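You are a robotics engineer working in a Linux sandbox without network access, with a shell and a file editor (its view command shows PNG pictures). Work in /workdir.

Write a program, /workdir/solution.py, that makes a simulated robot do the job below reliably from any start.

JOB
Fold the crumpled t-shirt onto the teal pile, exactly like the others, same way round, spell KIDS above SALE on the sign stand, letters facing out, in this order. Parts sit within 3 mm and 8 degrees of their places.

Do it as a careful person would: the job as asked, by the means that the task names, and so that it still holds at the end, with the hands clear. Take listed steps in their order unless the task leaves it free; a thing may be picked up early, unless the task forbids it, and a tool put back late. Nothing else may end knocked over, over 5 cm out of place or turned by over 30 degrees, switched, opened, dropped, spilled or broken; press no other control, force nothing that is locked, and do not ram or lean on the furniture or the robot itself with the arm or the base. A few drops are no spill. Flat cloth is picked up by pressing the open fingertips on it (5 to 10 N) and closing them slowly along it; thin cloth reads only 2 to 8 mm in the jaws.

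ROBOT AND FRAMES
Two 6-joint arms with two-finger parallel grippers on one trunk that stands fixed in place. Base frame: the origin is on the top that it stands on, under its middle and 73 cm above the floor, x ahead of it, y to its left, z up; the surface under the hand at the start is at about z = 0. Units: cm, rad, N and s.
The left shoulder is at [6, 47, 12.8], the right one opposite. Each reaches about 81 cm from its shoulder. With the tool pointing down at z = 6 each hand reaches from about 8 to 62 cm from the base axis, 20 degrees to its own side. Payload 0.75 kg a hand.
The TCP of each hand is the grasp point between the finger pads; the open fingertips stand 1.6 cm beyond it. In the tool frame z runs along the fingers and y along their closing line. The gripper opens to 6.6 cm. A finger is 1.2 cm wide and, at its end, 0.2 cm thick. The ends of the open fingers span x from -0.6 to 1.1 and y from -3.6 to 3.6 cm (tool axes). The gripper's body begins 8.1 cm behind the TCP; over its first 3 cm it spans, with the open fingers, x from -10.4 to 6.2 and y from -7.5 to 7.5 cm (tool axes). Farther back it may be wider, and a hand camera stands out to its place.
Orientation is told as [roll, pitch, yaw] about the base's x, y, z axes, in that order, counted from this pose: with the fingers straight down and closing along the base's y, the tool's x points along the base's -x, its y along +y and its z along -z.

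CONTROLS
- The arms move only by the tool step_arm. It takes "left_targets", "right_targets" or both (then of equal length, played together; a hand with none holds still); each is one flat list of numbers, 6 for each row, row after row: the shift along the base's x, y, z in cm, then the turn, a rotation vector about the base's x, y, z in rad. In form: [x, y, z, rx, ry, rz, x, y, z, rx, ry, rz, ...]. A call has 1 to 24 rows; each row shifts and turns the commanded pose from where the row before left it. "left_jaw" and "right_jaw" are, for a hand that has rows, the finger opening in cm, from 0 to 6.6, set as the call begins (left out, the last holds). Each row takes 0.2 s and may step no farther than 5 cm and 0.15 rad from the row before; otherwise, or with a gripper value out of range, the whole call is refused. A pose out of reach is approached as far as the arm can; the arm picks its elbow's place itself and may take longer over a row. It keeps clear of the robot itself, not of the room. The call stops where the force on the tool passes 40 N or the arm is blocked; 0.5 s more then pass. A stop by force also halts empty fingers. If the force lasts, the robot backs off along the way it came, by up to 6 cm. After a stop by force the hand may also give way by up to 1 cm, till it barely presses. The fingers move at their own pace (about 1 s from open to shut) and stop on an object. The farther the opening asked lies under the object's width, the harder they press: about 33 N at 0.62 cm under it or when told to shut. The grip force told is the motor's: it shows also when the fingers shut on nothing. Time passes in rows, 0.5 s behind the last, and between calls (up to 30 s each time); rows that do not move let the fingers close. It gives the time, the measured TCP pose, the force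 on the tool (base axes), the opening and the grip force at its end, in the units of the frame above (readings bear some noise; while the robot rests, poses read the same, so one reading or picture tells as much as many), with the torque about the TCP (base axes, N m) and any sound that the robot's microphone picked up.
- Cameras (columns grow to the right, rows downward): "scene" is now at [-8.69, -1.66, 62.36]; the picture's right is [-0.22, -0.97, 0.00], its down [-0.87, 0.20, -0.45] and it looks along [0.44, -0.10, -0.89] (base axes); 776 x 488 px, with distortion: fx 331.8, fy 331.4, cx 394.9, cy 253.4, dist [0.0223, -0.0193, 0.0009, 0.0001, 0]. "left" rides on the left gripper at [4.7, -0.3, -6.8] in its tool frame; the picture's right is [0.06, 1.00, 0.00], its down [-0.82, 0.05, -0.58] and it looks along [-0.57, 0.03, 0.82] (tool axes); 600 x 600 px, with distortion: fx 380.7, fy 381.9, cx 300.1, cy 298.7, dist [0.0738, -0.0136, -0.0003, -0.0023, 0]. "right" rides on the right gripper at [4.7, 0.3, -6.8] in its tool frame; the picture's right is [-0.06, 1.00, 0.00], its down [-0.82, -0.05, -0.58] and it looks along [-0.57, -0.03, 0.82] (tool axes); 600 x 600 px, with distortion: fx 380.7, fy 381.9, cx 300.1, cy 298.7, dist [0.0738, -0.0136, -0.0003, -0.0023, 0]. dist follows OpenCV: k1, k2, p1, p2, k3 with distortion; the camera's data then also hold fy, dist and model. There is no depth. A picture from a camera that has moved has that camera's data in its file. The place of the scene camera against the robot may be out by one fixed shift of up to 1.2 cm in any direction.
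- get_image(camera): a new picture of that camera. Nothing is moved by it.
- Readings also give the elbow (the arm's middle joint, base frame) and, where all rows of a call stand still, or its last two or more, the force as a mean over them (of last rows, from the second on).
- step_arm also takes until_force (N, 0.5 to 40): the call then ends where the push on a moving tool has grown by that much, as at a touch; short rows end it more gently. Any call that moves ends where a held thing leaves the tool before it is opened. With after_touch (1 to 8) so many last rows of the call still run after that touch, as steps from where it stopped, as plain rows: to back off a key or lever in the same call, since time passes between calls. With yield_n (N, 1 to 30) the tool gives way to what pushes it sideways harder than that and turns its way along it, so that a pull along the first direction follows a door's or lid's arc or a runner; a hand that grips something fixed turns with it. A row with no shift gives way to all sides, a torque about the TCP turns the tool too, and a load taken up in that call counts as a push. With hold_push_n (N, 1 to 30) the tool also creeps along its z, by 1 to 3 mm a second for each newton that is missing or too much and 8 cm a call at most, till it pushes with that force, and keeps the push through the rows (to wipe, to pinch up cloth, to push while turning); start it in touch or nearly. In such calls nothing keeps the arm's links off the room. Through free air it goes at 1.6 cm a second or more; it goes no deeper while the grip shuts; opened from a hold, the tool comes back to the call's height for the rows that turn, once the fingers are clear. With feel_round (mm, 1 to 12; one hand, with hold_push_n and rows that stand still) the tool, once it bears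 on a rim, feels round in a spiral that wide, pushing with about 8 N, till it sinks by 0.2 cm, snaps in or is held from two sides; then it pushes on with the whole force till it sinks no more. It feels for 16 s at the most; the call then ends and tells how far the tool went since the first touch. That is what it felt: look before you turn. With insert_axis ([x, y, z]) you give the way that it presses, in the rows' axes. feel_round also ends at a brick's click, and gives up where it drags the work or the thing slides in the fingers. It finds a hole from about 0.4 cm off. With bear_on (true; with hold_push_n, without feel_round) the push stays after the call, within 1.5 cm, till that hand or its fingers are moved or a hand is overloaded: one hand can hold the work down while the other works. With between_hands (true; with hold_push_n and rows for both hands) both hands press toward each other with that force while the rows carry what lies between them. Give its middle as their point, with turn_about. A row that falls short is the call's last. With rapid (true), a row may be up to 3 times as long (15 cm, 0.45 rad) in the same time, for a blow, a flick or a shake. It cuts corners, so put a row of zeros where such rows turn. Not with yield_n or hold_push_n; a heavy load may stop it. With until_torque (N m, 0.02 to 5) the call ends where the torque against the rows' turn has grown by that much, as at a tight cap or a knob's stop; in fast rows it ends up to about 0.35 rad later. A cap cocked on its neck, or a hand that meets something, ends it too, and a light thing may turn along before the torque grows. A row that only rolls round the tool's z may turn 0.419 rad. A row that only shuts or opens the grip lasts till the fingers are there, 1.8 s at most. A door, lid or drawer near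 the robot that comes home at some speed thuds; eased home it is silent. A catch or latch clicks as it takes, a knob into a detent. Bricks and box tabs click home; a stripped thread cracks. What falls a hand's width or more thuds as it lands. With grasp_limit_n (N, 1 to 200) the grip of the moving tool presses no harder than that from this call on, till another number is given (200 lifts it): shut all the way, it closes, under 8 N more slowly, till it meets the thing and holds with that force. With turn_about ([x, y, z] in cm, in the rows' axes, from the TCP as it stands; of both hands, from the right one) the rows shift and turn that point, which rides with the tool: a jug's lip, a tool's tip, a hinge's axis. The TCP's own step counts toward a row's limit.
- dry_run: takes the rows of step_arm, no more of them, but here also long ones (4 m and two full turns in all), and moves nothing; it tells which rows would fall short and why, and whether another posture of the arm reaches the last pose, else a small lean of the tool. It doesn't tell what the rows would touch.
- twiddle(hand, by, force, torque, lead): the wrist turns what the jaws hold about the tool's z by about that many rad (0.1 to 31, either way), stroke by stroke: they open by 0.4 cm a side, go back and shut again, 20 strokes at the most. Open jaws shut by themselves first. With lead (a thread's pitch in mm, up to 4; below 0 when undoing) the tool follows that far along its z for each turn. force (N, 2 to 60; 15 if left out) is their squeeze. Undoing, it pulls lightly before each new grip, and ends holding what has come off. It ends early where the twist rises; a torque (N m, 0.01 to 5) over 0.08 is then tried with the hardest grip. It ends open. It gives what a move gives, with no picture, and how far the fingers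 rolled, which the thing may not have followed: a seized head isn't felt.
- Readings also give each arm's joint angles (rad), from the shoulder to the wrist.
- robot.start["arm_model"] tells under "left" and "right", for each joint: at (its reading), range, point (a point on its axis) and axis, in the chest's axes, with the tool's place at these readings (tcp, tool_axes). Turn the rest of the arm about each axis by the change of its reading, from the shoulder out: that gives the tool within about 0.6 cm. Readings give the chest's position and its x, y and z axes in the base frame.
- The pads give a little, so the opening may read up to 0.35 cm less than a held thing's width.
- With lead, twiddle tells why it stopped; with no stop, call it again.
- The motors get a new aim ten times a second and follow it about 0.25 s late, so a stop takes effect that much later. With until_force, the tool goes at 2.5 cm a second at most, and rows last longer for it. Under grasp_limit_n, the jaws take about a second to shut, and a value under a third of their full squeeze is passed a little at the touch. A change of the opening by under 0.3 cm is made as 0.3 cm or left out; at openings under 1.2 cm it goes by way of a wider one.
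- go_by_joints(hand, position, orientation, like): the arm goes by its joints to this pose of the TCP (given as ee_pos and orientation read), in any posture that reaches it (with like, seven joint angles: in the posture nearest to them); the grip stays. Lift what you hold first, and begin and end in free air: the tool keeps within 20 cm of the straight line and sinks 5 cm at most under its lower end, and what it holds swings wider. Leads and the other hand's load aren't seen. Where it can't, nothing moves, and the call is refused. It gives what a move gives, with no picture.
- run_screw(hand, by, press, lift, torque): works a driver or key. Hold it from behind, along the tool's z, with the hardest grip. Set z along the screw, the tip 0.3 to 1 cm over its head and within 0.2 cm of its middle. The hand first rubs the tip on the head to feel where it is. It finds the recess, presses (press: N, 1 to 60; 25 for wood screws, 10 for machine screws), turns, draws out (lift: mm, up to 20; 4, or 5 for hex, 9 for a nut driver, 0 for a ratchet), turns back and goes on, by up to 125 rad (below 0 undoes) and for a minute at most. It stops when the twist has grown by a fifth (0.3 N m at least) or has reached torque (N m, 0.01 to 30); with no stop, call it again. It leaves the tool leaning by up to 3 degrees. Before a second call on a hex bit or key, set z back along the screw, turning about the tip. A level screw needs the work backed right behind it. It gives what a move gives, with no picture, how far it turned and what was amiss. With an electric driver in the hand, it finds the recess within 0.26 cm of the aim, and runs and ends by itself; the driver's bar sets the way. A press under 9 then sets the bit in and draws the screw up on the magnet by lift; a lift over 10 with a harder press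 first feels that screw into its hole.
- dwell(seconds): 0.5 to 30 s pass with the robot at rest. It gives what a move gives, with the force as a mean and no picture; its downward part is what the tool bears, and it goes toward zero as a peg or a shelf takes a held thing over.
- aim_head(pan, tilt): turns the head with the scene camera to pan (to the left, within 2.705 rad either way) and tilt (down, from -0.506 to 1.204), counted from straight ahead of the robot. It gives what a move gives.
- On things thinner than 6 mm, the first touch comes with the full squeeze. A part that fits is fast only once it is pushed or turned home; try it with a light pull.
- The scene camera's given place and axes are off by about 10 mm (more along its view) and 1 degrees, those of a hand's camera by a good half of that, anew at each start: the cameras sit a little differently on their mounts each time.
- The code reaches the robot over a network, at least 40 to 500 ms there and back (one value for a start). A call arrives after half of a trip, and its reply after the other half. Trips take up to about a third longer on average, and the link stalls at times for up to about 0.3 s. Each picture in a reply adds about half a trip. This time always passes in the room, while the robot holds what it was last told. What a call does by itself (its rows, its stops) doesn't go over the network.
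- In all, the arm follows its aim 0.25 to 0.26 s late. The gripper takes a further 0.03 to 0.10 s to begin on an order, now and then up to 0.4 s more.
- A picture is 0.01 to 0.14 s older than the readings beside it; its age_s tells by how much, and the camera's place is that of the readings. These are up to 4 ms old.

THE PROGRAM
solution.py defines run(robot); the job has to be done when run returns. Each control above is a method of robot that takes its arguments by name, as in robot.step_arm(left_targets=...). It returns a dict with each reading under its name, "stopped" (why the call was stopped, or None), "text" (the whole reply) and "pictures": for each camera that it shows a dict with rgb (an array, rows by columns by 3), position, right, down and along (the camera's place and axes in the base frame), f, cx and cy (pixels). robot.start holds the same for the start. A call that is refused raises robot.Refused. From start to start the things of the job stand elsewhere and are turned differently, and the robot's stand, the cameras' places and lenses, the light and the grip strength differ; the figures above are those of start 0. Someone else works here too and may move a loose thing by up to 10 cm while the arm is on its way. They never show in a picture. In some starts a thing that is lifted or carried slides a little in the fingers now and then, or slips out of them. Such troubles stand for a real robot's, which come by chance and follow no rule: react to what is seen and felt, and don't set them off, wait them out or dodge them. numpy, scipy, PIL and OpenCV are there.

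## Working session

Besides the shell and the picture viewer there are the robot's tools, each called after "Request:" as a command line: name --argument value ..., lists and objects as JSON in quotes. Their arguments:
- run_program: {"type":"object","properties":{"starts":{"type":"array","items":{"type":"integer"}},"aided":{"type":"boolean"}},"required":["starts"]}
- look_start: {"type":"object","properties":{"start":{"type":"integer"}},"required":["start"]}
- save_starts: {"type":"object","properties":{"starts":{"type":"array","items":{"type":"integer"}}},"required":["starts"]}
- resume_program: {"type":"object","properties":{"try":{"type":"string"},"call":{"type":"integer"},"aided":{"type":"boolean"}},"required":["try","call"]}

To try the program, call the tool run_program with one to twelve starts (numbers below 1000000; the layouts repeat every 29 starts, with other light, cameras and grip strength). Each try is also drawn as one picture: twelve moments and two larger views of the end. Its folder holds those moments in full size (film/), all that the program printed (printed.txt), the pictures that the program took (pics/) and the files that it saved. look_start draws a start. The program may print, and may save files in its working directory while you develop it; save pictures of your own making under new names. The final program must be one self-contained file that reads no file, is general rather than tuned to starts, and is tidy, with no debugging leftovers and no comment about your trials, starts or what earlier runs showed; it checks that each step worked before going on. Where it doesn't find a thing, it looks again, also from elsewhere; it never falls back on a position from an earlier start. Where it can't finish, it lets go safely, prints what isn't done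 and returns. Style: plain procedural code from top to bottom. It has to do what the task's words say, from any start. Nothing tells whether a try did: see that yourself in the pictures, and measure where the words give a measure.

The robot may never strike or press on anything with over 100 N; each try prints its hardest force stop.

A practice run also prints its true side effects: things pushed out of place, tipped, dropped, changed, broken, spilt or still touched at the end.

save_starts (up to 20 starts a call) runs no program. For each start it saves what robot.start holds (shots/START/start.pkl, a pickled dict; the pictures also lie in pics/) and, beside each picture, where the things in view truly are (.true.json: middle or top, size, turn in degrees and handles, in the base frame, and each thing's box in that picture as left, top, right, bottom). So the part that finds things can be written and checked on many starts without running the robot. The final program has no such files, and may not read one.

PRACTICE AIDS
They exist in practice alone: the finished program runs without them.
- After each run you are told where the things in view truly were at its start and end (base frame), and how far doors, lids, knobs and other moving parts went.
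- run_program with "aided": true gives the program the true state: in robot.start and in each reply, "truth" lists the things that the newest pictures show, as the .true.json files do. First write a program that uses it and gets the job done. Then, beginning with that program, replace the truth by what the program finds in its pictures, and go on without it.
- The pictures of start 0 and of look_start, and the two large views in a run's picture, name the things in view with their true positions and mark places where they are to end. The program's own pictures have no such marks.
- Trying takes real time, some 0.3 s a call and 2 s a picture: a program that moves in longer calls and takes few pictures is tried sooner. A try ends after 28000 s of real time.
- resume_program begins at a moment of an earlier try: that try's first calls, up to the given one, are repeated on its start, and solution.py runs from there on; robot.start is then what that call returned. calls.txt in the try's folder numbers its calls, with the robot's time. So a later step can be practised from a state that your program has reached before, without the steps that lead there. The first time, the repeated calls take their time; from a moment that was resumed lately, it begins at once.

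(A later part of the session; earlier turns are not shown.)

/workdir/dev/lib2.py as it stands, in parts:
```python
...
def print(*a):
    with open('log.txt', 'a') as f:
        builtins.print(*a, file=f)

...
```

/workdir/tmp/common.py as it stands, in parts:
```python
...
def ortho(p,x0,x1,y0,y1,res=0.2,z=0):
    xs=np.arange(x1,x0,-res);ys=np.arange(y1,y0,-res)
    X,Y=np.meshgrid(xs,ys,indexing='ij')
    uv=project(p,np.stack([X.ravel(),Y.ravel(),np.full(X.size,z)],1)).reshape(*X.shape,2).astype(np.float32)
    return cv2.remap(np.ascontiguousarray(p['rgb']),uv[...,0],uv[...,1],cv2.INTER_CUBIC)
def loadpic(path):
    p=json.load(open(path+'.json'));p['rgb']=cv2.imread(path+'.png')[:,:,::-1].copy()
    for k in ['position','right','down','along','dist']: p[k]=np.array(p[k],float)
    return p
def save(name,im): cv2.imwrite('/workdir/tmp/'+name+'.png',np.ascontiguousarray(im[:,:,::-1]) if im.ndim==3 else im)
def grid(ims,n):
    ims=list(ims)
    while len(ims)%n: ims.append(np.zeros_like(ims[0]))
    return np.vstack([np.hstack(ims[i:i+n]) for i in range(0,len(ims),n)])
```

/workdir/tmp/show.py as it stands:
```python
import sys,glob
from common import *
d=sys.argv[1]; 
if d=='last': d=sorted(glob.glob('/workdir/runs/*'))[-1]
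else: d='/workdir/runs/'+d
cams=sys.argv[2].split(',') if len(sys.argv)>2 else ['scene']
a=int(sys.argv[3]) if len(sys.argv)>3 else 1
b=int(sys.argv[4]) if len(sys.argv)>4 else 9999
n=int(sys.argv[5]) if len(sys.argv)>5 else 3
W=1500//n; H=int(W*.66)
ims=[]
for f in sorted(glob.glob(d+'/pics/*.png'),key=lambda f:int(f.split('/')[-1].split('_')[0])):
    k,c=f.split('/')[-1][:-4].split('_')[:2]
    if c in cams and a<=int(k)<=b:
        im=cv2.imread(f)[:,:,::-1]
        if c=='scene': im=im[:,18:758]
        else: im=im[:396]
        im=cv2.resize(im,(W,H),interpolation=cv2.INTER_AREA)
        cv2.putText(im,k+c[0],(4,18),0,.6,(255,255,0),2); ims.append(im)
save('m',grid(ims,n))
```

```bash
cd /workdir/tmp; python show.py last scene,left 1 999 3; cat $(ls -d ../runs/* | tail -1)/log.txt; tail -1 $(ls -d ../runs/* | tail -1)/calls.txt
```

```text
down t 308.1 left [40.92, 1.15, 2.16] [-0.199, -0.014, 0.01] F [-0.9, 1.5, 5.0] w 4.99 0.6
down t 308.1 right [40.8, -17.37, 2.11] [0.196, -0.009, -0.011] F [0.5, -0.2, 4.4] w 4.97 0.0
shut t 310.3 left [41.22, -1.19, 2.29] [-0.201, -0.014, 0.014] F [-2.0, 3.8, 5.7] w 0.65 19.4
shut t 310.3 right [40.93, -14.91, 2.31] [0.199, -0.016, -0.016] F [-2.4, -2.6, 6.3] w 0.7 23.8
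up t 314.1 left [48.19, -0.24, 25.29] [-0.544, -1.007, -0.971] F [-1.0, 1.2, -2.5] w 0.62 19.2
up t 314.1 right [48.09, -16.04, 25.39] [0.565, -1.005, 0.941] F [0.5, 0.3, -3.1] w 0.62 21.7
touch t 316.6 left [39.37, -1.1, 21.44] [-0.532, -1.003, -0.985] F [5.5, -4.2, 0.2] w 0.62 18.6
touch t 316.6 right [39.16, -17.33, 22.34] [0.539, -1.014, 0.969] F [5.5, 0.9, 0.0] w 0.62 21.3
low t 321.9 left [17.52, -0.74, 6.98] [-0.592, -0.012, 0.018] F [-0.9, 4.0, 0.4] w 0.6 18.6
low t 321.9 right [17.28, -17.09, 7.51] [0.595, -0.012, -0.014] F [1.5, -1.0, 1.5] w 0.6 21.0
shirt [[33.7, -21.6, 3.1], [34.6, -1.7, 5.2], [24.8, -3.7, 4.9], [23.5, -19.3, 5.9]] [32.9, -6.7, 4.8] 0.33 8.1 [[14.2, 1.0, 5.3], [14.5, -19.3, 5.1], [34.2, -21.6, 4.1], [35.1, 0.9, 4.1]]
folded teal t-shirt [25.8, -9.1, 3.1] -96.0 0
folded teal t-shirt [26.9, -8.3, 1.0] -94.0 0
200 334.9 s step_arm
```

View /workdir/tmp/m.png

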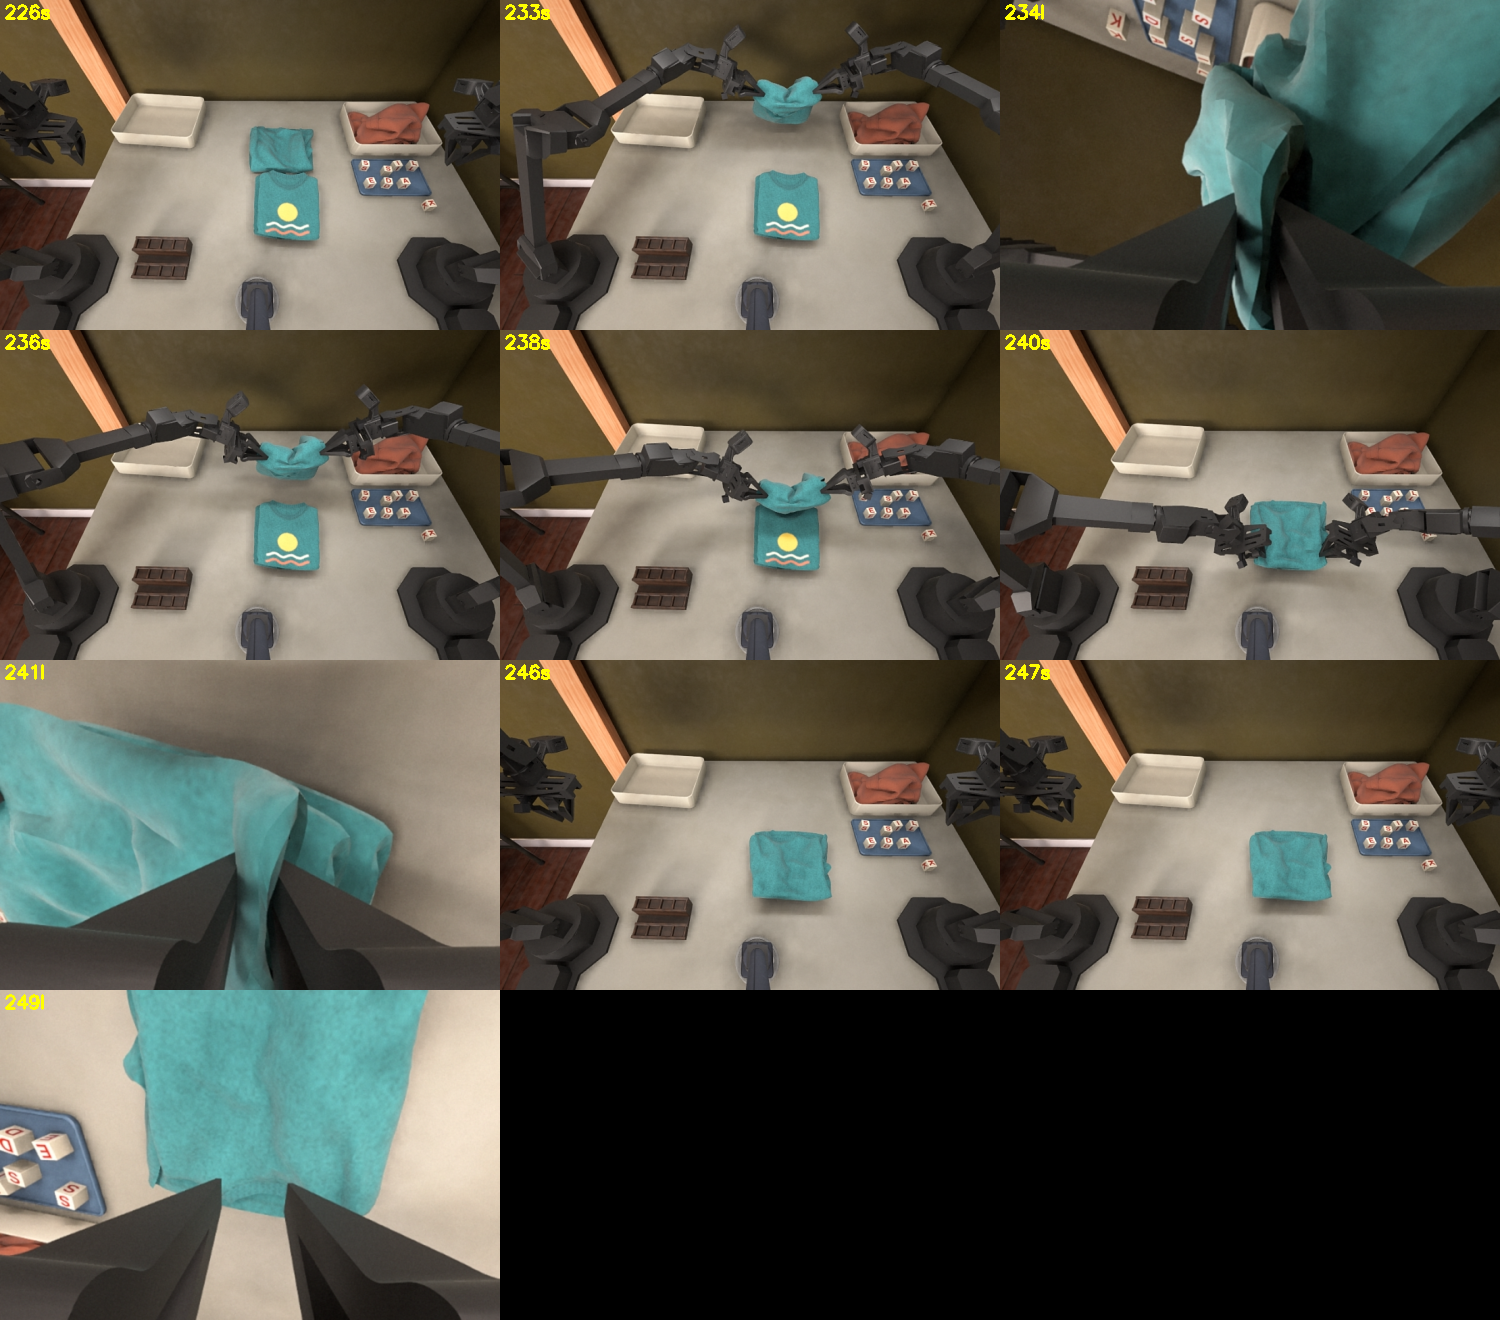

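View /workdir/runs/025_start7/film.png

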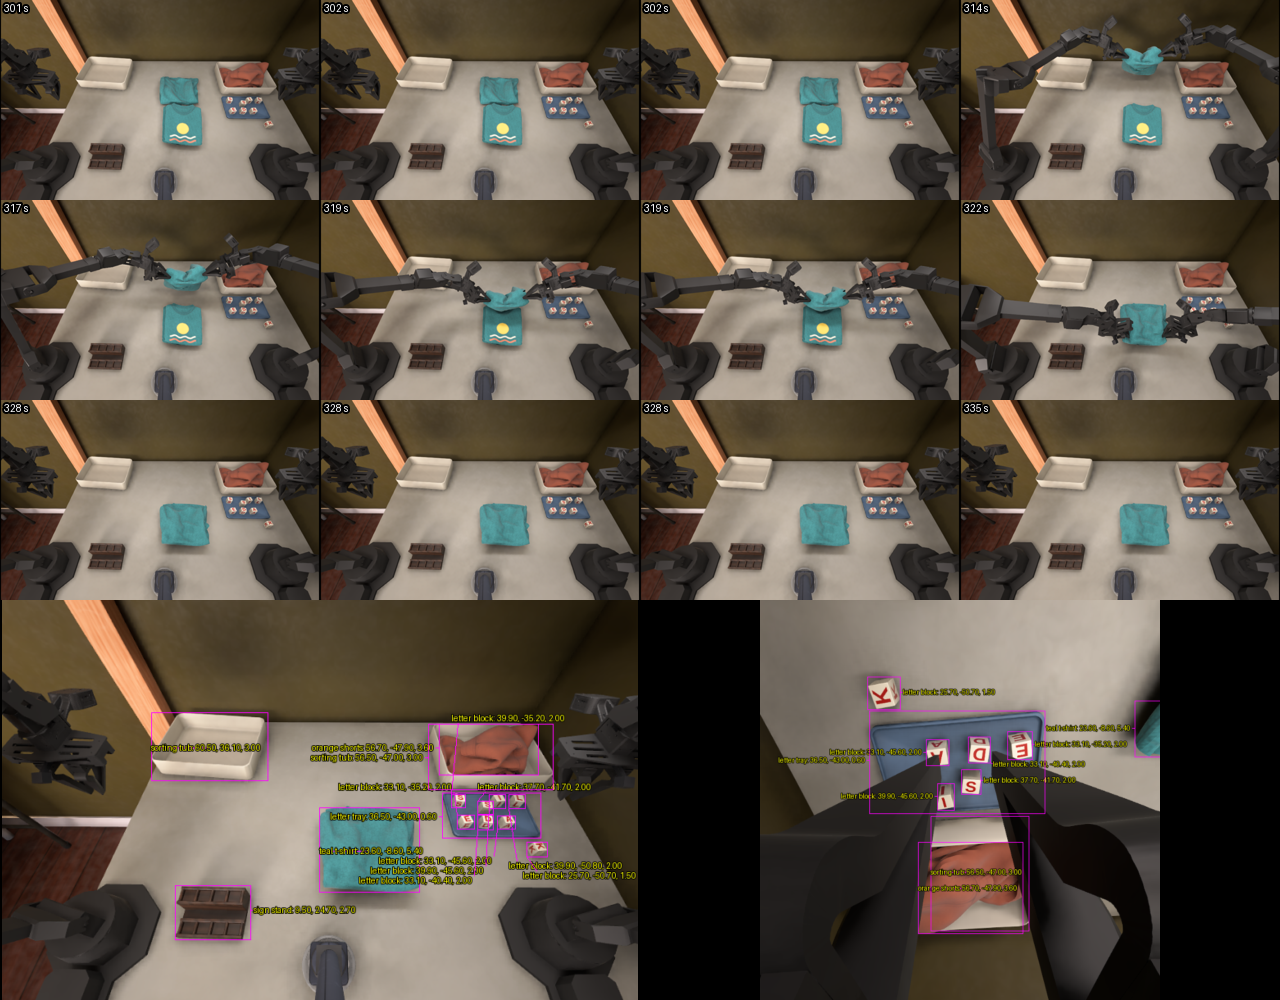

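```bash
cd /workdir/tmp; cat > t.py <<'EOF'
from common import *
p=loadpic('/workdir/runs/025_start7/pics/247_scene')
a=ortho(p,8,44,-27,9,.05,6)
p=loadpic('/workdir/runs/025_start7/pics/226_scene')
b=ortho(p,8,44,-27,9,.05,4.2)
save('m',np.hstack([a,b]))
EOF
python t.py
```

```text
(no output)
```

View /workdir/tmp/m.png

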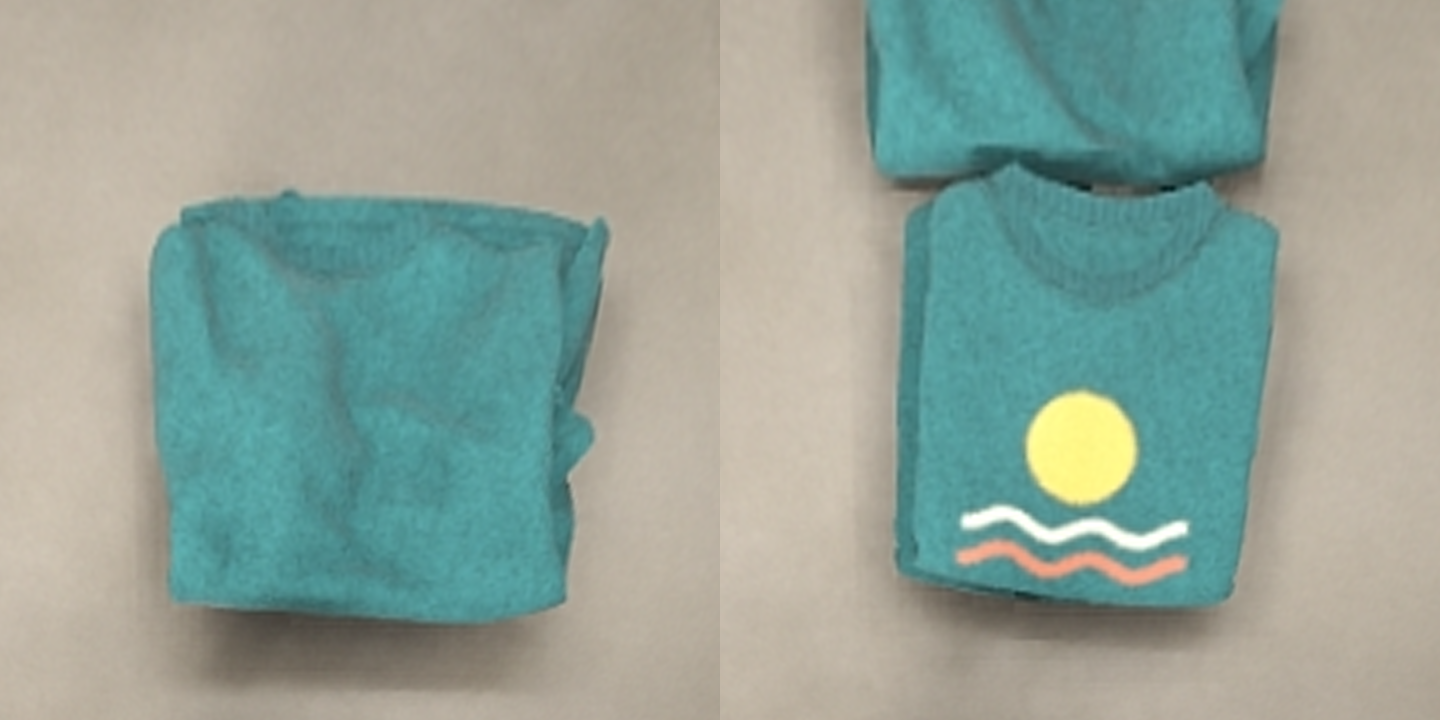

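```bash
cd /workdir; for r in 006 007 008 010 011; do echo "== $r"; ls runs/${r}_start7/pics | grep scene.png | tr '\n' ' '; sed -n '/^def run/,$p' runs/${r}_start7/solution.py; tail -1 runs/${r}_start7/calls.txt; done
```

```text
== 006
031_scene.png 032_scene.png 043_scene.png 045_scene.png 052_scene.png def run(robot):
    init(robot)
    t = shirt()
    k = np.array(t['own_corners'][3][:2]) + [-.5, 2.0]
    roll = pinch('right', k, 0.)
    pl = [30, 20, 45]; pr = [30, -20, 45]
    move(left=([24, 22, 35], natural('left', [24, 22, 35], 0, .5)), right=([30, -15, 30], natural('right', [30, -15, 30], roll, .5)))
    move(left=([30, 20, 48], down(-1., .9, -.9)), right=([30, -22, 48], down(1., .9, .9)))
    show('up', 'left'); show('up', 'right')
    shirt()
    move(left=([48, 16, 43], down(-.7, .9, -.7)), right=([48, -29, 43], down(.7, .9, .7)))
    show('up', 'left'); show('up', 'right')
    shirt()
    move(left=([42, 16, 28], down(-.7, .5, -.7)), right=([42, -29, 28], down(.7, .5, .7)))
    move(left=([12, 16, 4], down(-1.3, .0, -.7)), right=([12, -29, 4], down(1.3, .0, .7)))
    show('low', 'left'); show('low', 'right')
    move(left=(None, None), right=(None, None), jaw=5)
    move(left=([12, 20, 20], None), right=([12, -33, 20], None))
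    move(left=([25, 40, 25], down()), right=([25, -40, 25], down()))
    shirt()
42 65.8 s get_image
== 007
055_scene.png 068_scene.png 071_scene.png 079_scene.png def run(robot):
    init(robot)
    Y = np.pi / 2
    pinch2({'left': [43, 3.0], 'right': [41.2, -24.5]}, {'left': Y, 'right': Y})
    move(left=nat('left', [36, 4, 25], Y), right=nat('right', [36, -24, 25], Y))
    move(left=nat('left', [20, 6, 48], Y), right=nat('right', [20, -22, 48], Y))
    show('up', 'left'); show('up', 'right')
    shirt()
    move(left=nat('left', [12, 6, 46], Y), right=nat('right', [12, -22, 46], Y))
    move(left=nat('left', [14, 6, 36], Y), right=nat('right', [14, -22, 36], Y), step=2.5)
    shirt()
    move(left=nat('left', [46, 6, 5], Y), right=nat('right', [46, -22, 5], Y), step=2.5)
    move(left=nat('left', [49, 6, 2.5], Y), right=nat('right', [49, -22, 2.5], Y), step=2.5)
    show('low', 'left'); show('low', 'right')
    move(left=(None, None), right=(None, None), jaw=5)
    move(left=nat('left', [48, 10, 15], Y), right=nat('right', [48, -26, 15], Y))
    park()
    shirt()
62 98.8 s get_image
== 008
082_scene.png 092_scene.png 098_scene.png def run(robot):
    init(robot)
    yaws = {'left': -Y, 'right': Y}
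    pinch({'left': [16.8, 3.5], 'right': [16., -19.5]}, yaws, look=True)
    c = -7.
    def both(l, w=11.3):
        return {'left': [(x, c + w, z) for x, z in l], 'right': [(x, c - w, z) for x, z in l]}
    carry(both([(20, 15), (35, 42), (48, 43)]), yaws)
    show('up', 'left', 'right')
    shirt()
    carry(both([(48, 40), (42, 32), (16, 6), (12, 2.6)]), yaws, step=2.5)
    show('low', 'left', 'right')
    move(**still(yaws), jaw=4)
    carry(both([(12, 14)]), yaws)
    park()
    shirt()
75 126.9 s get_image
== 010
100_scene.png 108_scene.png 114_scene.png def run(robot):
    init(robot)
    yaws = {'left': 0, 'right': 0}
    pinch({'left': [48.6, 7.3], 'right': [49.6, -20.3]}, yaws)
    c = -7.
    def both(l, w=13.7):
        return {'left': [(x, c + w, z) for x, z in l], 'right': [(x, c - w, z) for x, z in l]}
    carry(both([(44, 20), (36, 47)]), yaws)
    carry(both([(36, 50), (36, 45), (36, 50), (36, 45)]), yaws, step=5)
    shirt()
    carry(both([(17.5, 44), (21, 40), (46, 8), (52, 3)]), yaws, step=5)
    show('low', 'left', 'right')
    move(**still(yaws), jaw=4)
    carry(both([(52, 14)]), yaws)
    park()
    shirt()
87 150.9 s get_image
== 011
110_scene.png 116_scene.png def run(robot):
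    init(robot)
    H = ('left', 'right')
    c = -7.
    def both(l, w=13.7):
        return {'left': [(x, c + w, z) for x, z in l], 'right': [(x, c - w, z) for x, z in l]}
    path(both([(18, 44), (22, 40), (47, 8), (54, 3)]), step=4.9, turn=.149)
    show('low', *H)
    rest(H, jaw=4)
    lift(H, 10)
    park()
    shirt()
87 152.0 s get_image
```

```bash
cd /workdir/tmp; cat > t.py <<'EOF'
from common import *
ims=[]
for f in ['006_start7/pics/031_scene','006_start7/pics/052_scene','007_start7/pics/079_scene','008_start7/pics/098_scene','010_start7/pics/114_scene','011_start7/pics/116_scene']:
    ims.append(ortho(loadpic('/workdir/runs/'+f),2,64,-40,22,.125,.5))
save('m',grid(ims,3))
EOF
python t.py; cat ../runs/005_start7/solution.py | sed -n '/^def run/,$p'; cat ../dev/e10.py ../dev/e11.py
```

```text
def run(robot):
    init(robot)
    t0 = time.time()
    robot.aim_head(pan=0, tilt=.95)
    move(left=([30, 35, 25], down(-.5)), right=([30, -35, 25], down(.5)))
    t = shirt()
    c = t['centre']
    go('right', [c[0], c[1], 14])
    go('right', [c[0], c[1], 6])
    move(right=(None, None), jaw=0)
    show('shut', 'right')
    go('right', [28, 5, 50])
    shirt()
    go('right', [28, 5, 32])
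    go('right', [22, -25, 12])
    t = shirt()
    print(time.time() - t0, S['r']['t'])
    k = max(t['own_corners'], key=lambda c: c[1])
    pinch('left', k[:2])
    move(right=(None, None), jaw=6.6)
    go('right', [25, -30, 25])
    go('left', [28, 0, 30])
    go('left', [28, -3, 62])
    show('up', 'left')
    shirt()
    go('left', [26, -3, 50])
    go('left', [18, 28, 20])
    t = shirt()
    print(time.time() - t0, S['r']['t'])

def run(robot):
    init(robot)
    c = -7.; f = 9.85
    H = ('right',)
    pinch({'right': (25, -24.3)}, {'right': 0}, jaw=4.4, z0=2.8)
    path({'right': arc((25, -24.3), (25, 2 * (c - f) + 22.1))})
    rest(H, jaw=3)
    lift(H, 8)
    move(right=(40, -35, 14, 0))
    shirt()
    pinch({'right': (53, -20.7)}, {'right': 0}, jaw=4.4)
    path({'right': arc((53, -20.7), (53, 2 * (c - f) + 18.5), k=.6)})
    rest(H, jaw=3)
    lift(H, 8)
    park()
    shirt()

def run(robot):
    init(robot)
    H = ('left', 'right')
    nip({'left': (53.7, -2.9), 'right': (53.5, -15.5)}, {'left': np.pi / 4, 'right': -np.pi / 4}, jaw=5)
    path({'left': arc((53.7, -2.9), (20.7, -2.4), k=.42, z1=3.6), 'right': arc((53.5, -15.5), (20.9, -15.2), k=.42, z1=3.6)})
    show('low', *H)
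    rest(H, jaw=3)
    lift(H, 9)
    park()
    shirt()
```

View /workdir/tmp/m.png

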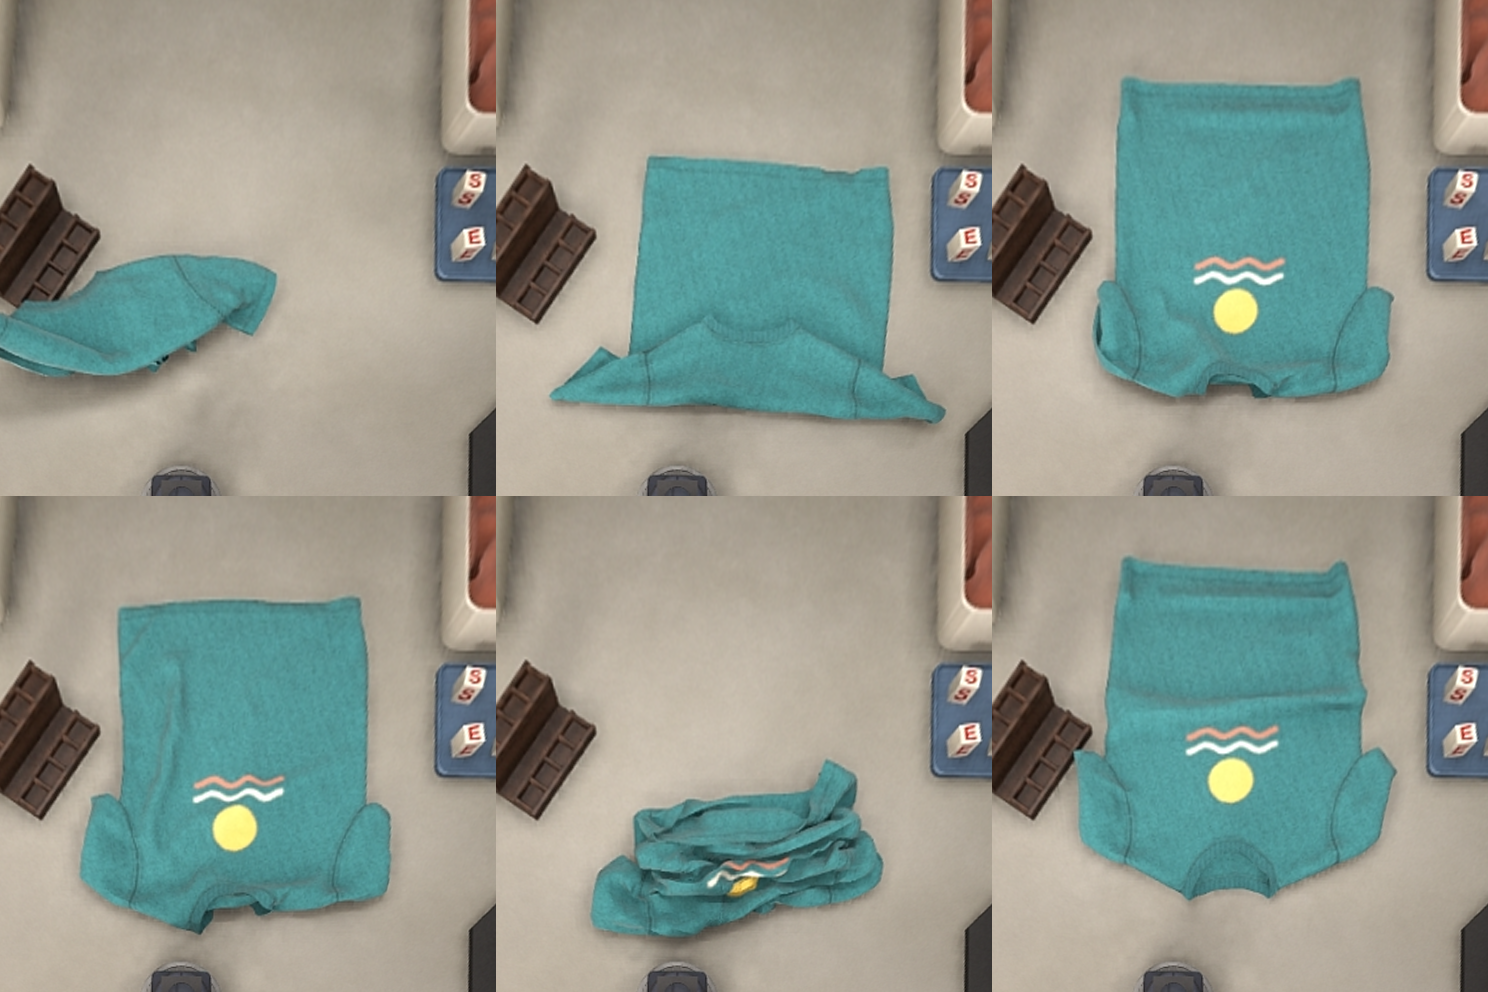

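```bash
cd /workdir
grep -rh "out of reach\|stopped" runs/*/log.txt runs/*/printed.txt | cut -c1-500 | head -12; python - <<'EOF'
import pickle
d=pickle.load(open('/workdir/shots/3/start.pkl','rb'))
print(d.keys()); print(d['text'][:1500]); print({k:(v if k!='rgb' else v.shape) for k,v in d['pictures']['scene'].items()})
EOF
cat tmp/fit0.py
```

```text
SHORT left [12.   4.3  2.6] [16.54  4.45  7.56] ["left hand out of reach, approached as far as the arm can: row 21 (row 21: the arm would meet the robot's body; short by 0.8 cm and 0.017 rad)"]
SHORT right [ 12.  -18.3   2.6] [ 16.2  -18.61   6.85] ["left hand out of reach, approached as far as the arm can: row 21 (row 21: the arm would meet the robot's body; short by 0.8 cm and 0.017 rad)"]
SHORT left [12.   4.3 14. ] [16.32  4.48  7.51] ["left hand out of reach, approached as far as the arm can: row 1 (row 1: the arm would meet the robot's body; short by 2.4 cm and 0.017 rad)"]
SHORT right [ 12.  -18.3  14. ] [ 14.78 -18.8    8.46] ["left hand out of reach, approached as far as the arm can: row 1 (row 1: the arm would meet the robot's body; short by 2.4 cm and 0.017 rad)"]
{'stopped': None, 'text': "left hand would fall short: row 10, 11, 12, 13, 14, 15, 16, 17, 18, 19, 20, 21, 22, 23, 24 (row 10: the arm would meet the robot's body; short by 0.5 cm and 0.0 rad; no clear posture reaches the last pose from here)", 'left hand would fall short': "row 10, 11, 12, 13, 14, 15, 16, 17, 18, 19, 20, 21, 22, 23, 24 (row 10: the arm would meet the robot's body; short by 0.5 cm and 0.0 rad; no clear posture reaches the last pose from here)", 'truth': [{'name': 'teal t-shirt',
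SHORT left [52.   6.7  3. ] [17.91  6.31 43.31] ['right hand out of reach, approached as far as the arm can: row 5 (row 5: joint 5 at its end (1 is at the shoulder); short by 3.5 cm and 0.105 rad)']
SHORT right [ 52.  -20.7   3. ] [ 21.43 -20.39  43.8 ] ['right hand out of reach, approached as far as the arm can: row 5 (row 5: joint 5 at its end (1 is at the shoulder); short by 3.5 cm and 0.105 rad)']
SHORT left [19.44625851 21.37118985 14.        ] [19.51 21.5   8.21] ["right hand out of reach, approached as far as the arm can: row 3 (row 3: the arm would meet the robot's body; short by 0.6 cm and 0.0 rad)"]
SHORT right [17.7400877   7.47554373 14.        ] [18.17  6.92  6.17] ["right hand out of reach, approached as far as the arm can: row 3 (row 3: the arm would meet the robot's body; short by 0.6 cm and 0.0 rad)"]
0.8704502582550049 dict_keys(['stopped', 'text', 't', 'left_ee_pos', 'left_orientation', 'left_wrist_force', 'left_ft_torque', 'left_width', 'left_finger_force', 'left_joint angles', 'left_elbow', 'right_ee_pos', 'right_orientation', 'right_wrist_force', 'right_ft_torque', 'right_width', 'right_finger_force', 'right_joint angles', 'right_elbow', "left joints allow a turn about the tool's z of", "right joints allow a turn about the tool's z of", 'chest position', 'chest axes', 'head pan, tilt', '
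dict_keys(['stopped', 'text', 'taken', 'truth', 'pictures'])
dict_keys(['stopped', 'text', 't', 'left_ee_pos', 'left_orientation', 'left_wrist_force', 'left_ft_torque', 'left_width', 'left_finger_force', 'left_joint angles', 'left_elbow', 'right_ee_pos', 'right_orientation', 'right_wrist_force', 'right_ft_torque', 'right_width', 'right_finger_force', 'right_joint angles', 'right_elbow', 'chest position', 'chest axes', 'head pan, tilt', 'pictures', 'arm_model'])
t: 0.0
left_ee_pos: [39.72, 46.94, 29.82]
left_orientation: [0.002, 0.014, 0.0]
left_wrist_force: [0.4, -0.1, 0.6]
left_ft_torque: [-0.02, 0.03, -0.04]
left_width: 6.61
left_finger_force: 0.0
left_joint angles: [0.003, -0.038, 0.0, 1.382, -0.002, 1.813, 0.002]
left_elbow: [10.79, 47.0, 43.02]
right_ee_pos: [31.03, -28.02, 30.36]
right_orientation: [-0.009, 0.011, 0.003]
right_wrist_force: [0.0, 0.0, 0.7]
right_ft_torque: [0.01, -0.02, 0.01]
right_width: 6.61
right_finger_force: 0.1
right_joint angles: [0.649, -0.113, 0.0, 1.447, 0.0, 1.822, 0.646]
right_elbow: [8.0, -45.49, 43.27]
chest position: [0.01, -0.01, 12.81]
chest axes: [[1.0, 0.0, 0.0], [0.0, 1.0, 0.0], [0.0, 0.0, 1.0]]
head pan, tilt: [-0.157, 0.848]
{'position': array([-6.5 , -1.51, 64.57]), 'right': array([-0.1564, -0.9877,  0.    ]), 'down': array([-0.7413,  0.1174, -0.6608]), 'along': array([ 0.6527, -0.1033, -0.7506]), 'f': 412.6, 'cx': 394.9, 'cy': 253.4, 'fy': 412.1, 'dist': array([ 0.0223, -0.0193,  0.0009,  0.0001,  0.    ]), 'model': 'radial', 'age_s': 0.079, 'rgb': (488, 776, 3)}
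from common import *
from scipy.spatial.transform import Rotation as Rot
from scipy.ndimage import map_coordinates
from scipy.optimize import least_squares
import itertools
def stand(g):
    t0,hr,p,d,rw,dep,hd,top,L,D=g
    B=[((-L,-D,0),(L,D,t0)),((-L,D-dep,t0),(L,D,top-hr))]
    for y0,z in ((-D,t0),(D-dep,top-hr)):
        B+=[((-L,y0,z),(L,y0+rw,z+hr)),((-L,y0+dep-rw,z),(L,y0+dep,z+hr))]
        B+=[((k*p-d/2,y0+rw,z),(k*p+d/2,y0+dep-rw,z+hd)) for k in range(-2,3)]
    return np.array(B,float)
def layout(B,gap=.35):
    out=[]
    for i,(lo,hi) in enumerate(B):
        for a in range(3):
            n=max(1,int((hi-lo)[a]/gap))
            for u,v in itertools.product((0,1),repeat=2):
                for t in (np.arange(n)+.5)/n:
                    f=np.zeros(3);f[a]=t;f[(a+1)%3]=u;f[(a+2)%3]=v
                    out.append((i,a,*f))
    return np.array(out)
def pts(B,Lo):
    i=Lo[:,0].astype(int)
    return B[i,0]+Lo[:,2:]*(B[i,1]-B[i,0]),np.eye(3)[Lo[:,1].astype(int)]
def inside(B,P): return ((P[:,None]>B[None,:,0])&(P[:,None]<B[None,:,1])).all(2).any(1)
def true_edges(B,P,D):
    U,V=np.roll(D,1,1),np.roll(D,2,1)
    return sum(inside(B,P+.02*(a*U+b*V)).astype(int) for a in(-1,1) for b in(-1,1))%2==1
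def visible(B,P,eye):
    d=(eye-P)[:,None]
    a,b=(B[None,:,0]+.01-P[:,None])/d,(B[None,:,1]-.01-P[:,None])/d
    t0,t1=np.minimum(a,b).max(2),np.maximum(a,b).min(2)
    return ~((t1>np.maximum(t0,0))).any(1)
def place(q,P): return Rot.from_rotvec([q[3],q[4],0]).apply(Rot.from_euler('z',q[5]).apply(P))+q[:3]
def unplace(q,P): return Rot.from_euler('z',-q[5]).apply(Rot.from_rotvec([-q[3],-q[4],0]).apply(P-q[:3]))
def match(p,B,Lo,q,r,rim=False):
    P,D=pts(B,Lo);eye=unplace(q,p['position'])
    ok=true_edges(B,P,D)&visible(B,P,eye)
    uv=project(p,place(q,P));t=project(p,place(q,P+.1*D))-uv
    n=t[:,::-1]*[1,-1]/np.linalg.norm(t,axis=1)[:,None]
    ok&=((uv>4)&(uv<595)).all(1)
    if rim:
        sil=np.zeros((600,600),np.uint8)
        for lo,hi in B:
            c=project(p,place(q,np.array(list(itertools.product(*zip(lo,hi))))))
            cv2.fillConvexPoly(sil,cv2.convexHull(c.astype(np.int32)),1)
        at=lambda w:map_coordinates(sil,w.T[::-1],order=0,mode='nearest').astype(int)
        side=at(uv-3*n)-at(uv+3*n);ok&=side!=0;n=n*np.where(side<0,-1,1)[:,None]
    s=np.arange(-r-1,r+1.5,.5)
    w=uv[:,None]+s[None,:,None]*n[:,None]
    G=np.log(cv2.GaussianBlur(p['rgb'].astype(np.float32).mean(2),(0,0),.8)+10)
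    v=map_coordinates(G,[w[...,1],w[...,0]],order=1,mode='nearest')
    g=v[:,4:]-v[:,:-4];s=s[2:-2]
    g=g if rim else abs(g)
    k=(g*(1-.5*(s/r)**2)).argmax(1);ok&=g.max(1)>(.25 if rim else .06)
    return np.where(ok)[0],(uv+s[k][:,None]*n)[ok],n[ok]
def draw(p,B,Lo,q):
    im=(255*(p['rgb']/255.)**.6).astype(np.uint8);im=cv2.resize(im,None,fx=2,fy=2)
    P,D=pts(B,Lo);ok=true_edges(B,P,D)&visible(B,P,unplace(q,p['position']))
    for u in project(p,place(q,P[ok])): cv2.circle(im,tuple(int(v) for v in u*2+1),1,(0,255,0),-1)
    return im
if __name__=='__main__':
    g=np.array([.8,.5,3.2,.4,.5,3.6,.5,5.3,6.8,4.6]);B=stand(g);Lo=layout(B)
    V=[]
    for s in (0,9,21):
        d=pickle.load(open(f'/workdir/runs/009_start{s}/data.pkl','rb'))
        t=[t for e in d for t in e['truth'] if t['name']=='sign stand'][0]
        for e in d:
            p={k:(np.array(v) if isinstance(v,(list,tuple)) else v) for k,v in e['left'].items()}
            q0=np.array([*t['centre'][:2],0,0,0,np.radians(t['yaw'])]);q=q0.copy()
            for r,rim in ((40,1),(30,1),(20,1),(10,1),(6,1),(4,0),(3,0)):
                i,w,n=match(p,B,Lo,q,r,rim);P=pts(B,Lo)[0][i]
                q=least_squares(lambda q:np.r_[((project(p,place(q,P))-w)*n).sum(1),(q-q0)*[.3,.3,.3,10,10,10]*r/4],q,loss='cauchy',f_scale=r/4).x
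            V.append([p,q,q0,s])
    for it in range(6):
        M=[match(p,stand(g),Lo,q,4 if it<3 else 3) for p,q,_,_ in V]
        def res(x):
            P=pts(stand(np.r_[x[:7],5.3,6.8,4.6]),Lo)[0]
            return np.concatenate([((project(v[0],place(x[7+6*k:13+6*k],P[m[0]]))-m[1])*m[2]).sum(1) for k,(v,m) in enumerate(zip(V,M))])
        o=least_squares(res,np.r_[g[:7],np.concatenate([v[1] for v in V])],loss='cauchy',f_scale=1,max_nfev=6)
        g[:7]=o.x[:7]
        for k,v in enumerate(V): v[1]=o.x[7+6*k:13+6*k]
        print(g.round(2),np.median(abs(o.fun)))
    for p,q,q0,s in V:
        eye=place(q0,unplace(q,p['position']))
        print(s,'stand seen-true',(q-q0)[:3].round(2),np.degrees(q-q0)[3:].round(1),'cam true-read',(eye-p['position']).round(2))
    save('m',grid([draw(V[k][0],stand(g),Lo,V[k][1])[:700,:1100][::,::] for k in (9,11,16,19)],2))
```

```bash
cd /workdir/tmp; cat > t.py <<'EOF'
from common import *
ims=[]
for s in range(0,29):
    im=cv2.imread(f'/workdir/shots/{s}/pics/000_scene.png')[:,:,::-1]
    im=cv2.resize(im[40:400],(310,144),interpolation=cv2.INTER_AREA); cv2.putText(im,str(s),(3,15),0,.5,(255,255,0),1); ims.append(im)
save('m',grid(ims,5))
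EOF
python t.py
```

```text
(no output)
```

View /workdir/tmp/m.png

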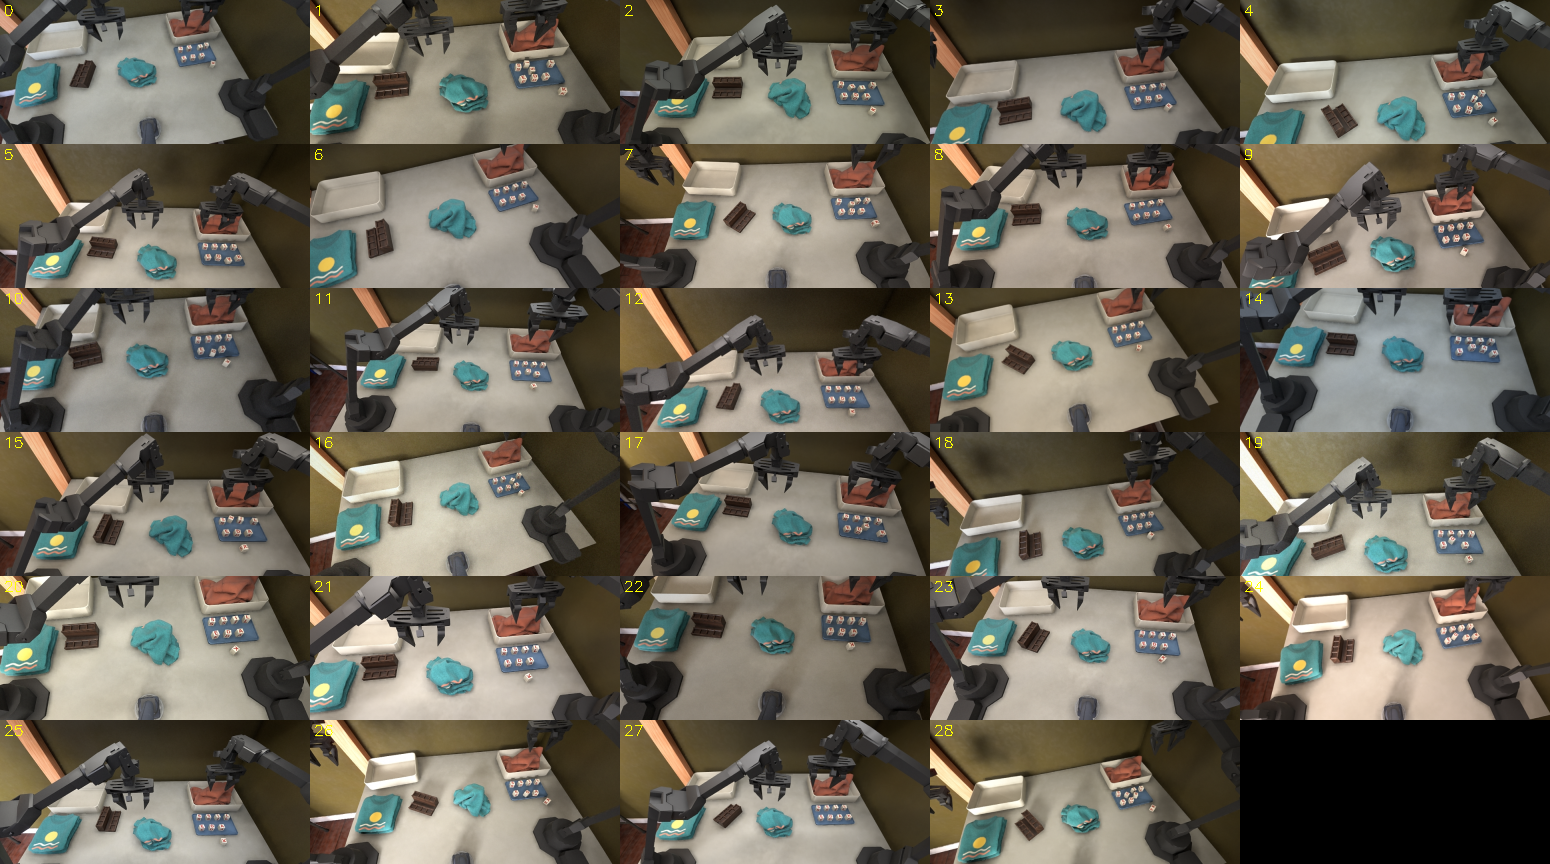

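```bash
cd /workdir/tmp; cat > t.py <<'EOF'
from common import *
for s in range(0,29):
    p=loadpic(f'/workdir/shots/{s}/pics/000_scene'); T=json.load(open(f'/workdir/shots/{s}/pics/000_scene.true.json'))['things']
    tab=np.median(ortho(p,10,60,-20,20,.5).reshape(-1,3),0)
    o=[]
    def at(c,r,z):
        im=ortho(p,c[0]-r,c[0]+r,c[1]-r,c[1]+r,.2,z).reshape(-1,3)/tab
        return im
    for t in T:
        if t['name']=='teal t-shirt':
            im=at(t['centre'],5,5); im=im[im[:,0]<im[:,1]*.85]
            o.append('teal g%.2f r/g %s b/g %s'%(np.median(im[:,1]),np.percentile(im[:,0]/im[:,1],[5,50,95]).round(2),np.percentile(im[:,2]/im[:,1],[2,50,98]).round(2)))
        if t['name']=='letter tray':
            im=at(t['centre'],6,.5); im=im[im[:,0]<im[:,1]*.85]
            o.append('tray b/g %s'%(np.percentile(im[:,2]/im[:,1],[2,50,98]).round(2)))
        if t['name']=='sign stand':
            im=at(t['centre'],2.5,3); m=np.median(im,0)
            o.append('stand g%s r/g %s b/g %.2f'%(np.percentile(im[:,1],[50,98]).round(2),np.percentile(im[:,0]/im[:,1],[5,50]).round(2),m[2]/m[1]))
    print(s,p['f'],tab,*o)
EOF
python t.py
```

```text
0 331.8 [161. 161. 153.] teal g0.86 r/g [0.48 0.5  0.63] b/g [1.07 1.1  1.12] stand g[0.33 0.43] r/g [1.15 1.22] b/g 0.95 tray b/g [1.22 1.3  1.34]
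1 419.3 [145. 142. 124.] teal g0.90 r/g [0.5  0.52 0.64] b/g [1.07 1.11 1.13] stand g[0.35 0.49] r/g [1.24 1.37] b/g 0.82 tray b/g [1.24 1.32 1.37]
2 386.0 [153. 150. 134.] teal g0.87 r/g [0.48 0.52 0.63] b/g [1.07 1.09 1.11] stand g[0.18 0.42] r/g [1.15 1.37] b/g 0.79 tray b/g [1.19 1.29 1.33]
3 412.6 [156. 150. 141.] teal g0.83 r/g [0.48 0.51 0.62] b/g [1.07 1.1  1.14] stand g[0.29 0.42] r/g [1.15 1.23] b/g 0.94 tray b/g [1.24 1.32 1.35]
4 417.3 [162. 161. 150.] teal g0.92 r/g [0.49 0.53 0.63] b/g [1.05 1.09 1.14] stand g[0.32 0.54] r/g [1.13 1.21] b/g 0.93 tray b/g [1.19 1.29 1.34]
5 346.3 [165. 157. 143.] teal g0.87 r/g [0.49 0.51 0.66] b/g [1.04 1.1  1.13] stand g[0.29 0.45] r/g [1.22 1.32] b/g 0.91 tray b/g [1.23 1.29 1.33]
6 401.8 [166. 159. 150.] teal g0.84 r/g [0.48 0.52 0.63] b/g [1.07 1.09 1.12] stand g[0.33 0.45] r/g [1.16 1.24] b/g 0.92 tray b/g [1.23 1.31 1.34]
7 349.2 [175. 166. 153.] teal g0.95 r/g [0.5  0.52 0.63] b/g [1.06 1.08 1.1 ] stand g[0.2  0.55] r/g [1.17 1.44] b/g 0.77 tray b/g [1.22 1.29 1.33]
8 373.4 [166. 154. 140.] teal g0.84 r/g [0.48 0.5  0.65] b/g [1.07 1.11 1.12] stand g[0.27 0.41] r/g [1.16 1.26] b/g 0.91 tray b/g [1.25 1.31 1.36]
9 388.0 [154. 150. 139.] teal g1.08 r/g [0.52 0.54 0.67] b/g [1.06 1.09 1.1 ] stand g[0.33 0.59] r/g [1.22 1.38] b/g 0.86 tray b/g [1.24 1.29 1.33]
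10 372.1 [137. 134. 126.] teal g0.90 r/g [0.47 0.5  0.66] b/g [1.03 1.11 1.15] stand g[0.24 0.41] r/g [1.22 1.34] b/g 0.90 tray b/g [1.23 1.32 1.38]
11 326.2 [175. 169. 156.] teal g0.86 r/g [0.49 0.51 0.62] b/g [1.05 1.09 1.11] stand g[0.32 0.44] r/g [1.17 1.23] b/g 0.94 tray b/g [1.24 1.31 1.34]
12 339.4 [173. 163. 151.] teal g0.87 r/g [0.48 0.51 0.6 ] b/g [1.07 1.1  1.12] stand g[0.35 0.77] r/g [1.13 1.23] b/g 0.91 tray b/g [1.24 1.31 1.35]
13 344.5 [178. 168. 150.] teal g0.90 r/g [0.5  0.51 0.69] b/g [1.03 1.09 1.1 ] stand g[0.3 0.4] r/g [1.17 1.25] b/g 0.90 tray b/g [1.22 1.29 1.31]
14 370.1 [146. 153. 156.] teal g0.84 r/g [0.48 0.5  0.59] b/g [1.07 1.09 1.11] stand g[0.18 0.41] r/g [1.13 1.37] b/g 0.84 tray b/g [1.23 1.32 1.35]
15 387.3 [156. 150. 138.] teal g0.78 r/g [0.48 0.53 0.63] b/g [1.07 1.11 1.15] stand g[0.25 0.51] r/g [1.16 1.29] b/g 0.88 tray b/g [1.24 1.32 1.36]
16 326.5 [198. 192. 174.] teal g0.78 r/g [0.48 0.52 0.61] b/g [1.05 1.09 1.11] stand g[0.26 0.45] r/g [1.11 1.25] b/g 0.93 tray b/g [1.2  1.29 1.34]
17 355.8 [154. 147. 135.] teal g0.83 r/g [0.48 0.51 0.64] b/g [1.07 1.1  1.12] stand g[0.16 0.44] r/g [1.16 1.47] b/g 0.77 tray b/g [1.24 1.32 1.36]
18 361.6 [150. 144. 131.] teal g0.92 r/g [0.49 0.51 0.63] b/g [1.03 1.1  1.14] stand g[0.27 0.56] r/g [1.14 1.24] b/g 0.93 tray b/g [1.21 1.28 1.32]
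19 380.7 [186. 181. 165.] teal g0.88 r/g [0.49 0.51 0.62] b/g [1.05 1.11 1.15] stand g[0.36 0.59] r/g [1.15 1.22] b/g 0.95 tray b/g [1.21 1.3  1.34]
20 415.8 [181. 176. 162.] teal g0.85 r/g [0.48 0.51 0.62] b/g [1.06 1.08 1.1 ] stand g[0.3  0.69] r/g [1.1  1.22] b/g 0.90 tray b/g [1.2  1.29 1.33]
21 401.9 [202. 192. 180.] teal g0.90 r/g [0.49 0.52 0.65] b/g [1.05 1.09 1.11] stand g[0.27 0.46] r/g [1.22 1.32] b/g 0.86 tray b/g [1.23 1.3  1.34]
22 387.2 [130. 123. 109.] teal g0.90 r/g [0.48 0.5  0.66] b/g [1.04 1.12 1.16] stand g[0.26 0.78] r/g [1.11 1.29] b/g 0.92 tray b/g [1.23 1.31 1.36]
23 349.2 [184. 176. 163.] teal g0.84 r/g [0.49 0.51 0.62] b/g [1.07 1.1  1.12] stand g[0.28 0.43] r/g [1.15 1.21] b/g 0.95 tray b/g [1.23 1.3  1.35]
24 338.7 [201.  185.  168.5] teal g0.93 r/g [0.53 0.58 0.68] b/g [1.05 1.08 1.1 ] stand g[0.27 0.82] r/g [1.03 1.3 ] b/g 0.88 tray b/g [1.24 1.28 1.31]
25 337.9 [180. 176. 167.] teal g0.91 r/g [0.49 0.51 0.62] b/g [1.07 1.1  1.12] stand g[0.26 0.42] r/g [1.16 1.22] b/g 0.94 tray b/g [1.24 1.31 1.35]
26 332.7 [185. 179. 165.] teal g0.94 r/g [0.5  0.54 0.63] b/g [1.04 1.1  1.12] stand g[0.34 0.53] r/g [1.18 1.28] b/g 0.89 tray b/g [1.22 1.29 1.34]
27 324.4 [181. 175. 163.] teal g0.90 r/g [0.49 0.51 0.62] b/g [1.07 1.1  1.11] stand g[0.36 0.46] r/g [1.17 1.23] b/g 0.94 tray b/g [1.24 1.31 1.34]
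28 334.2 [158. 154. 137.] teal g0.96 r/g [0.5  0.53 0.67] b/g [1.06 1.1  1.11] stand g[0.29 0.52] r/g [1.22 1.29] b/g 0.87 tray b/g [1.23 1.31 1.35]/workdir/tmp/t.py:18: RuntimeWarning: divide by zero encountered in divide
  o.append('stand g%s r/g %s b/g %.2f'%(np.percentile(im[:,1],[50,98]).round(2),np.percentile(im[:,0]/im[:,1],[5,50]).round(2),m[2]/m[1]))
```

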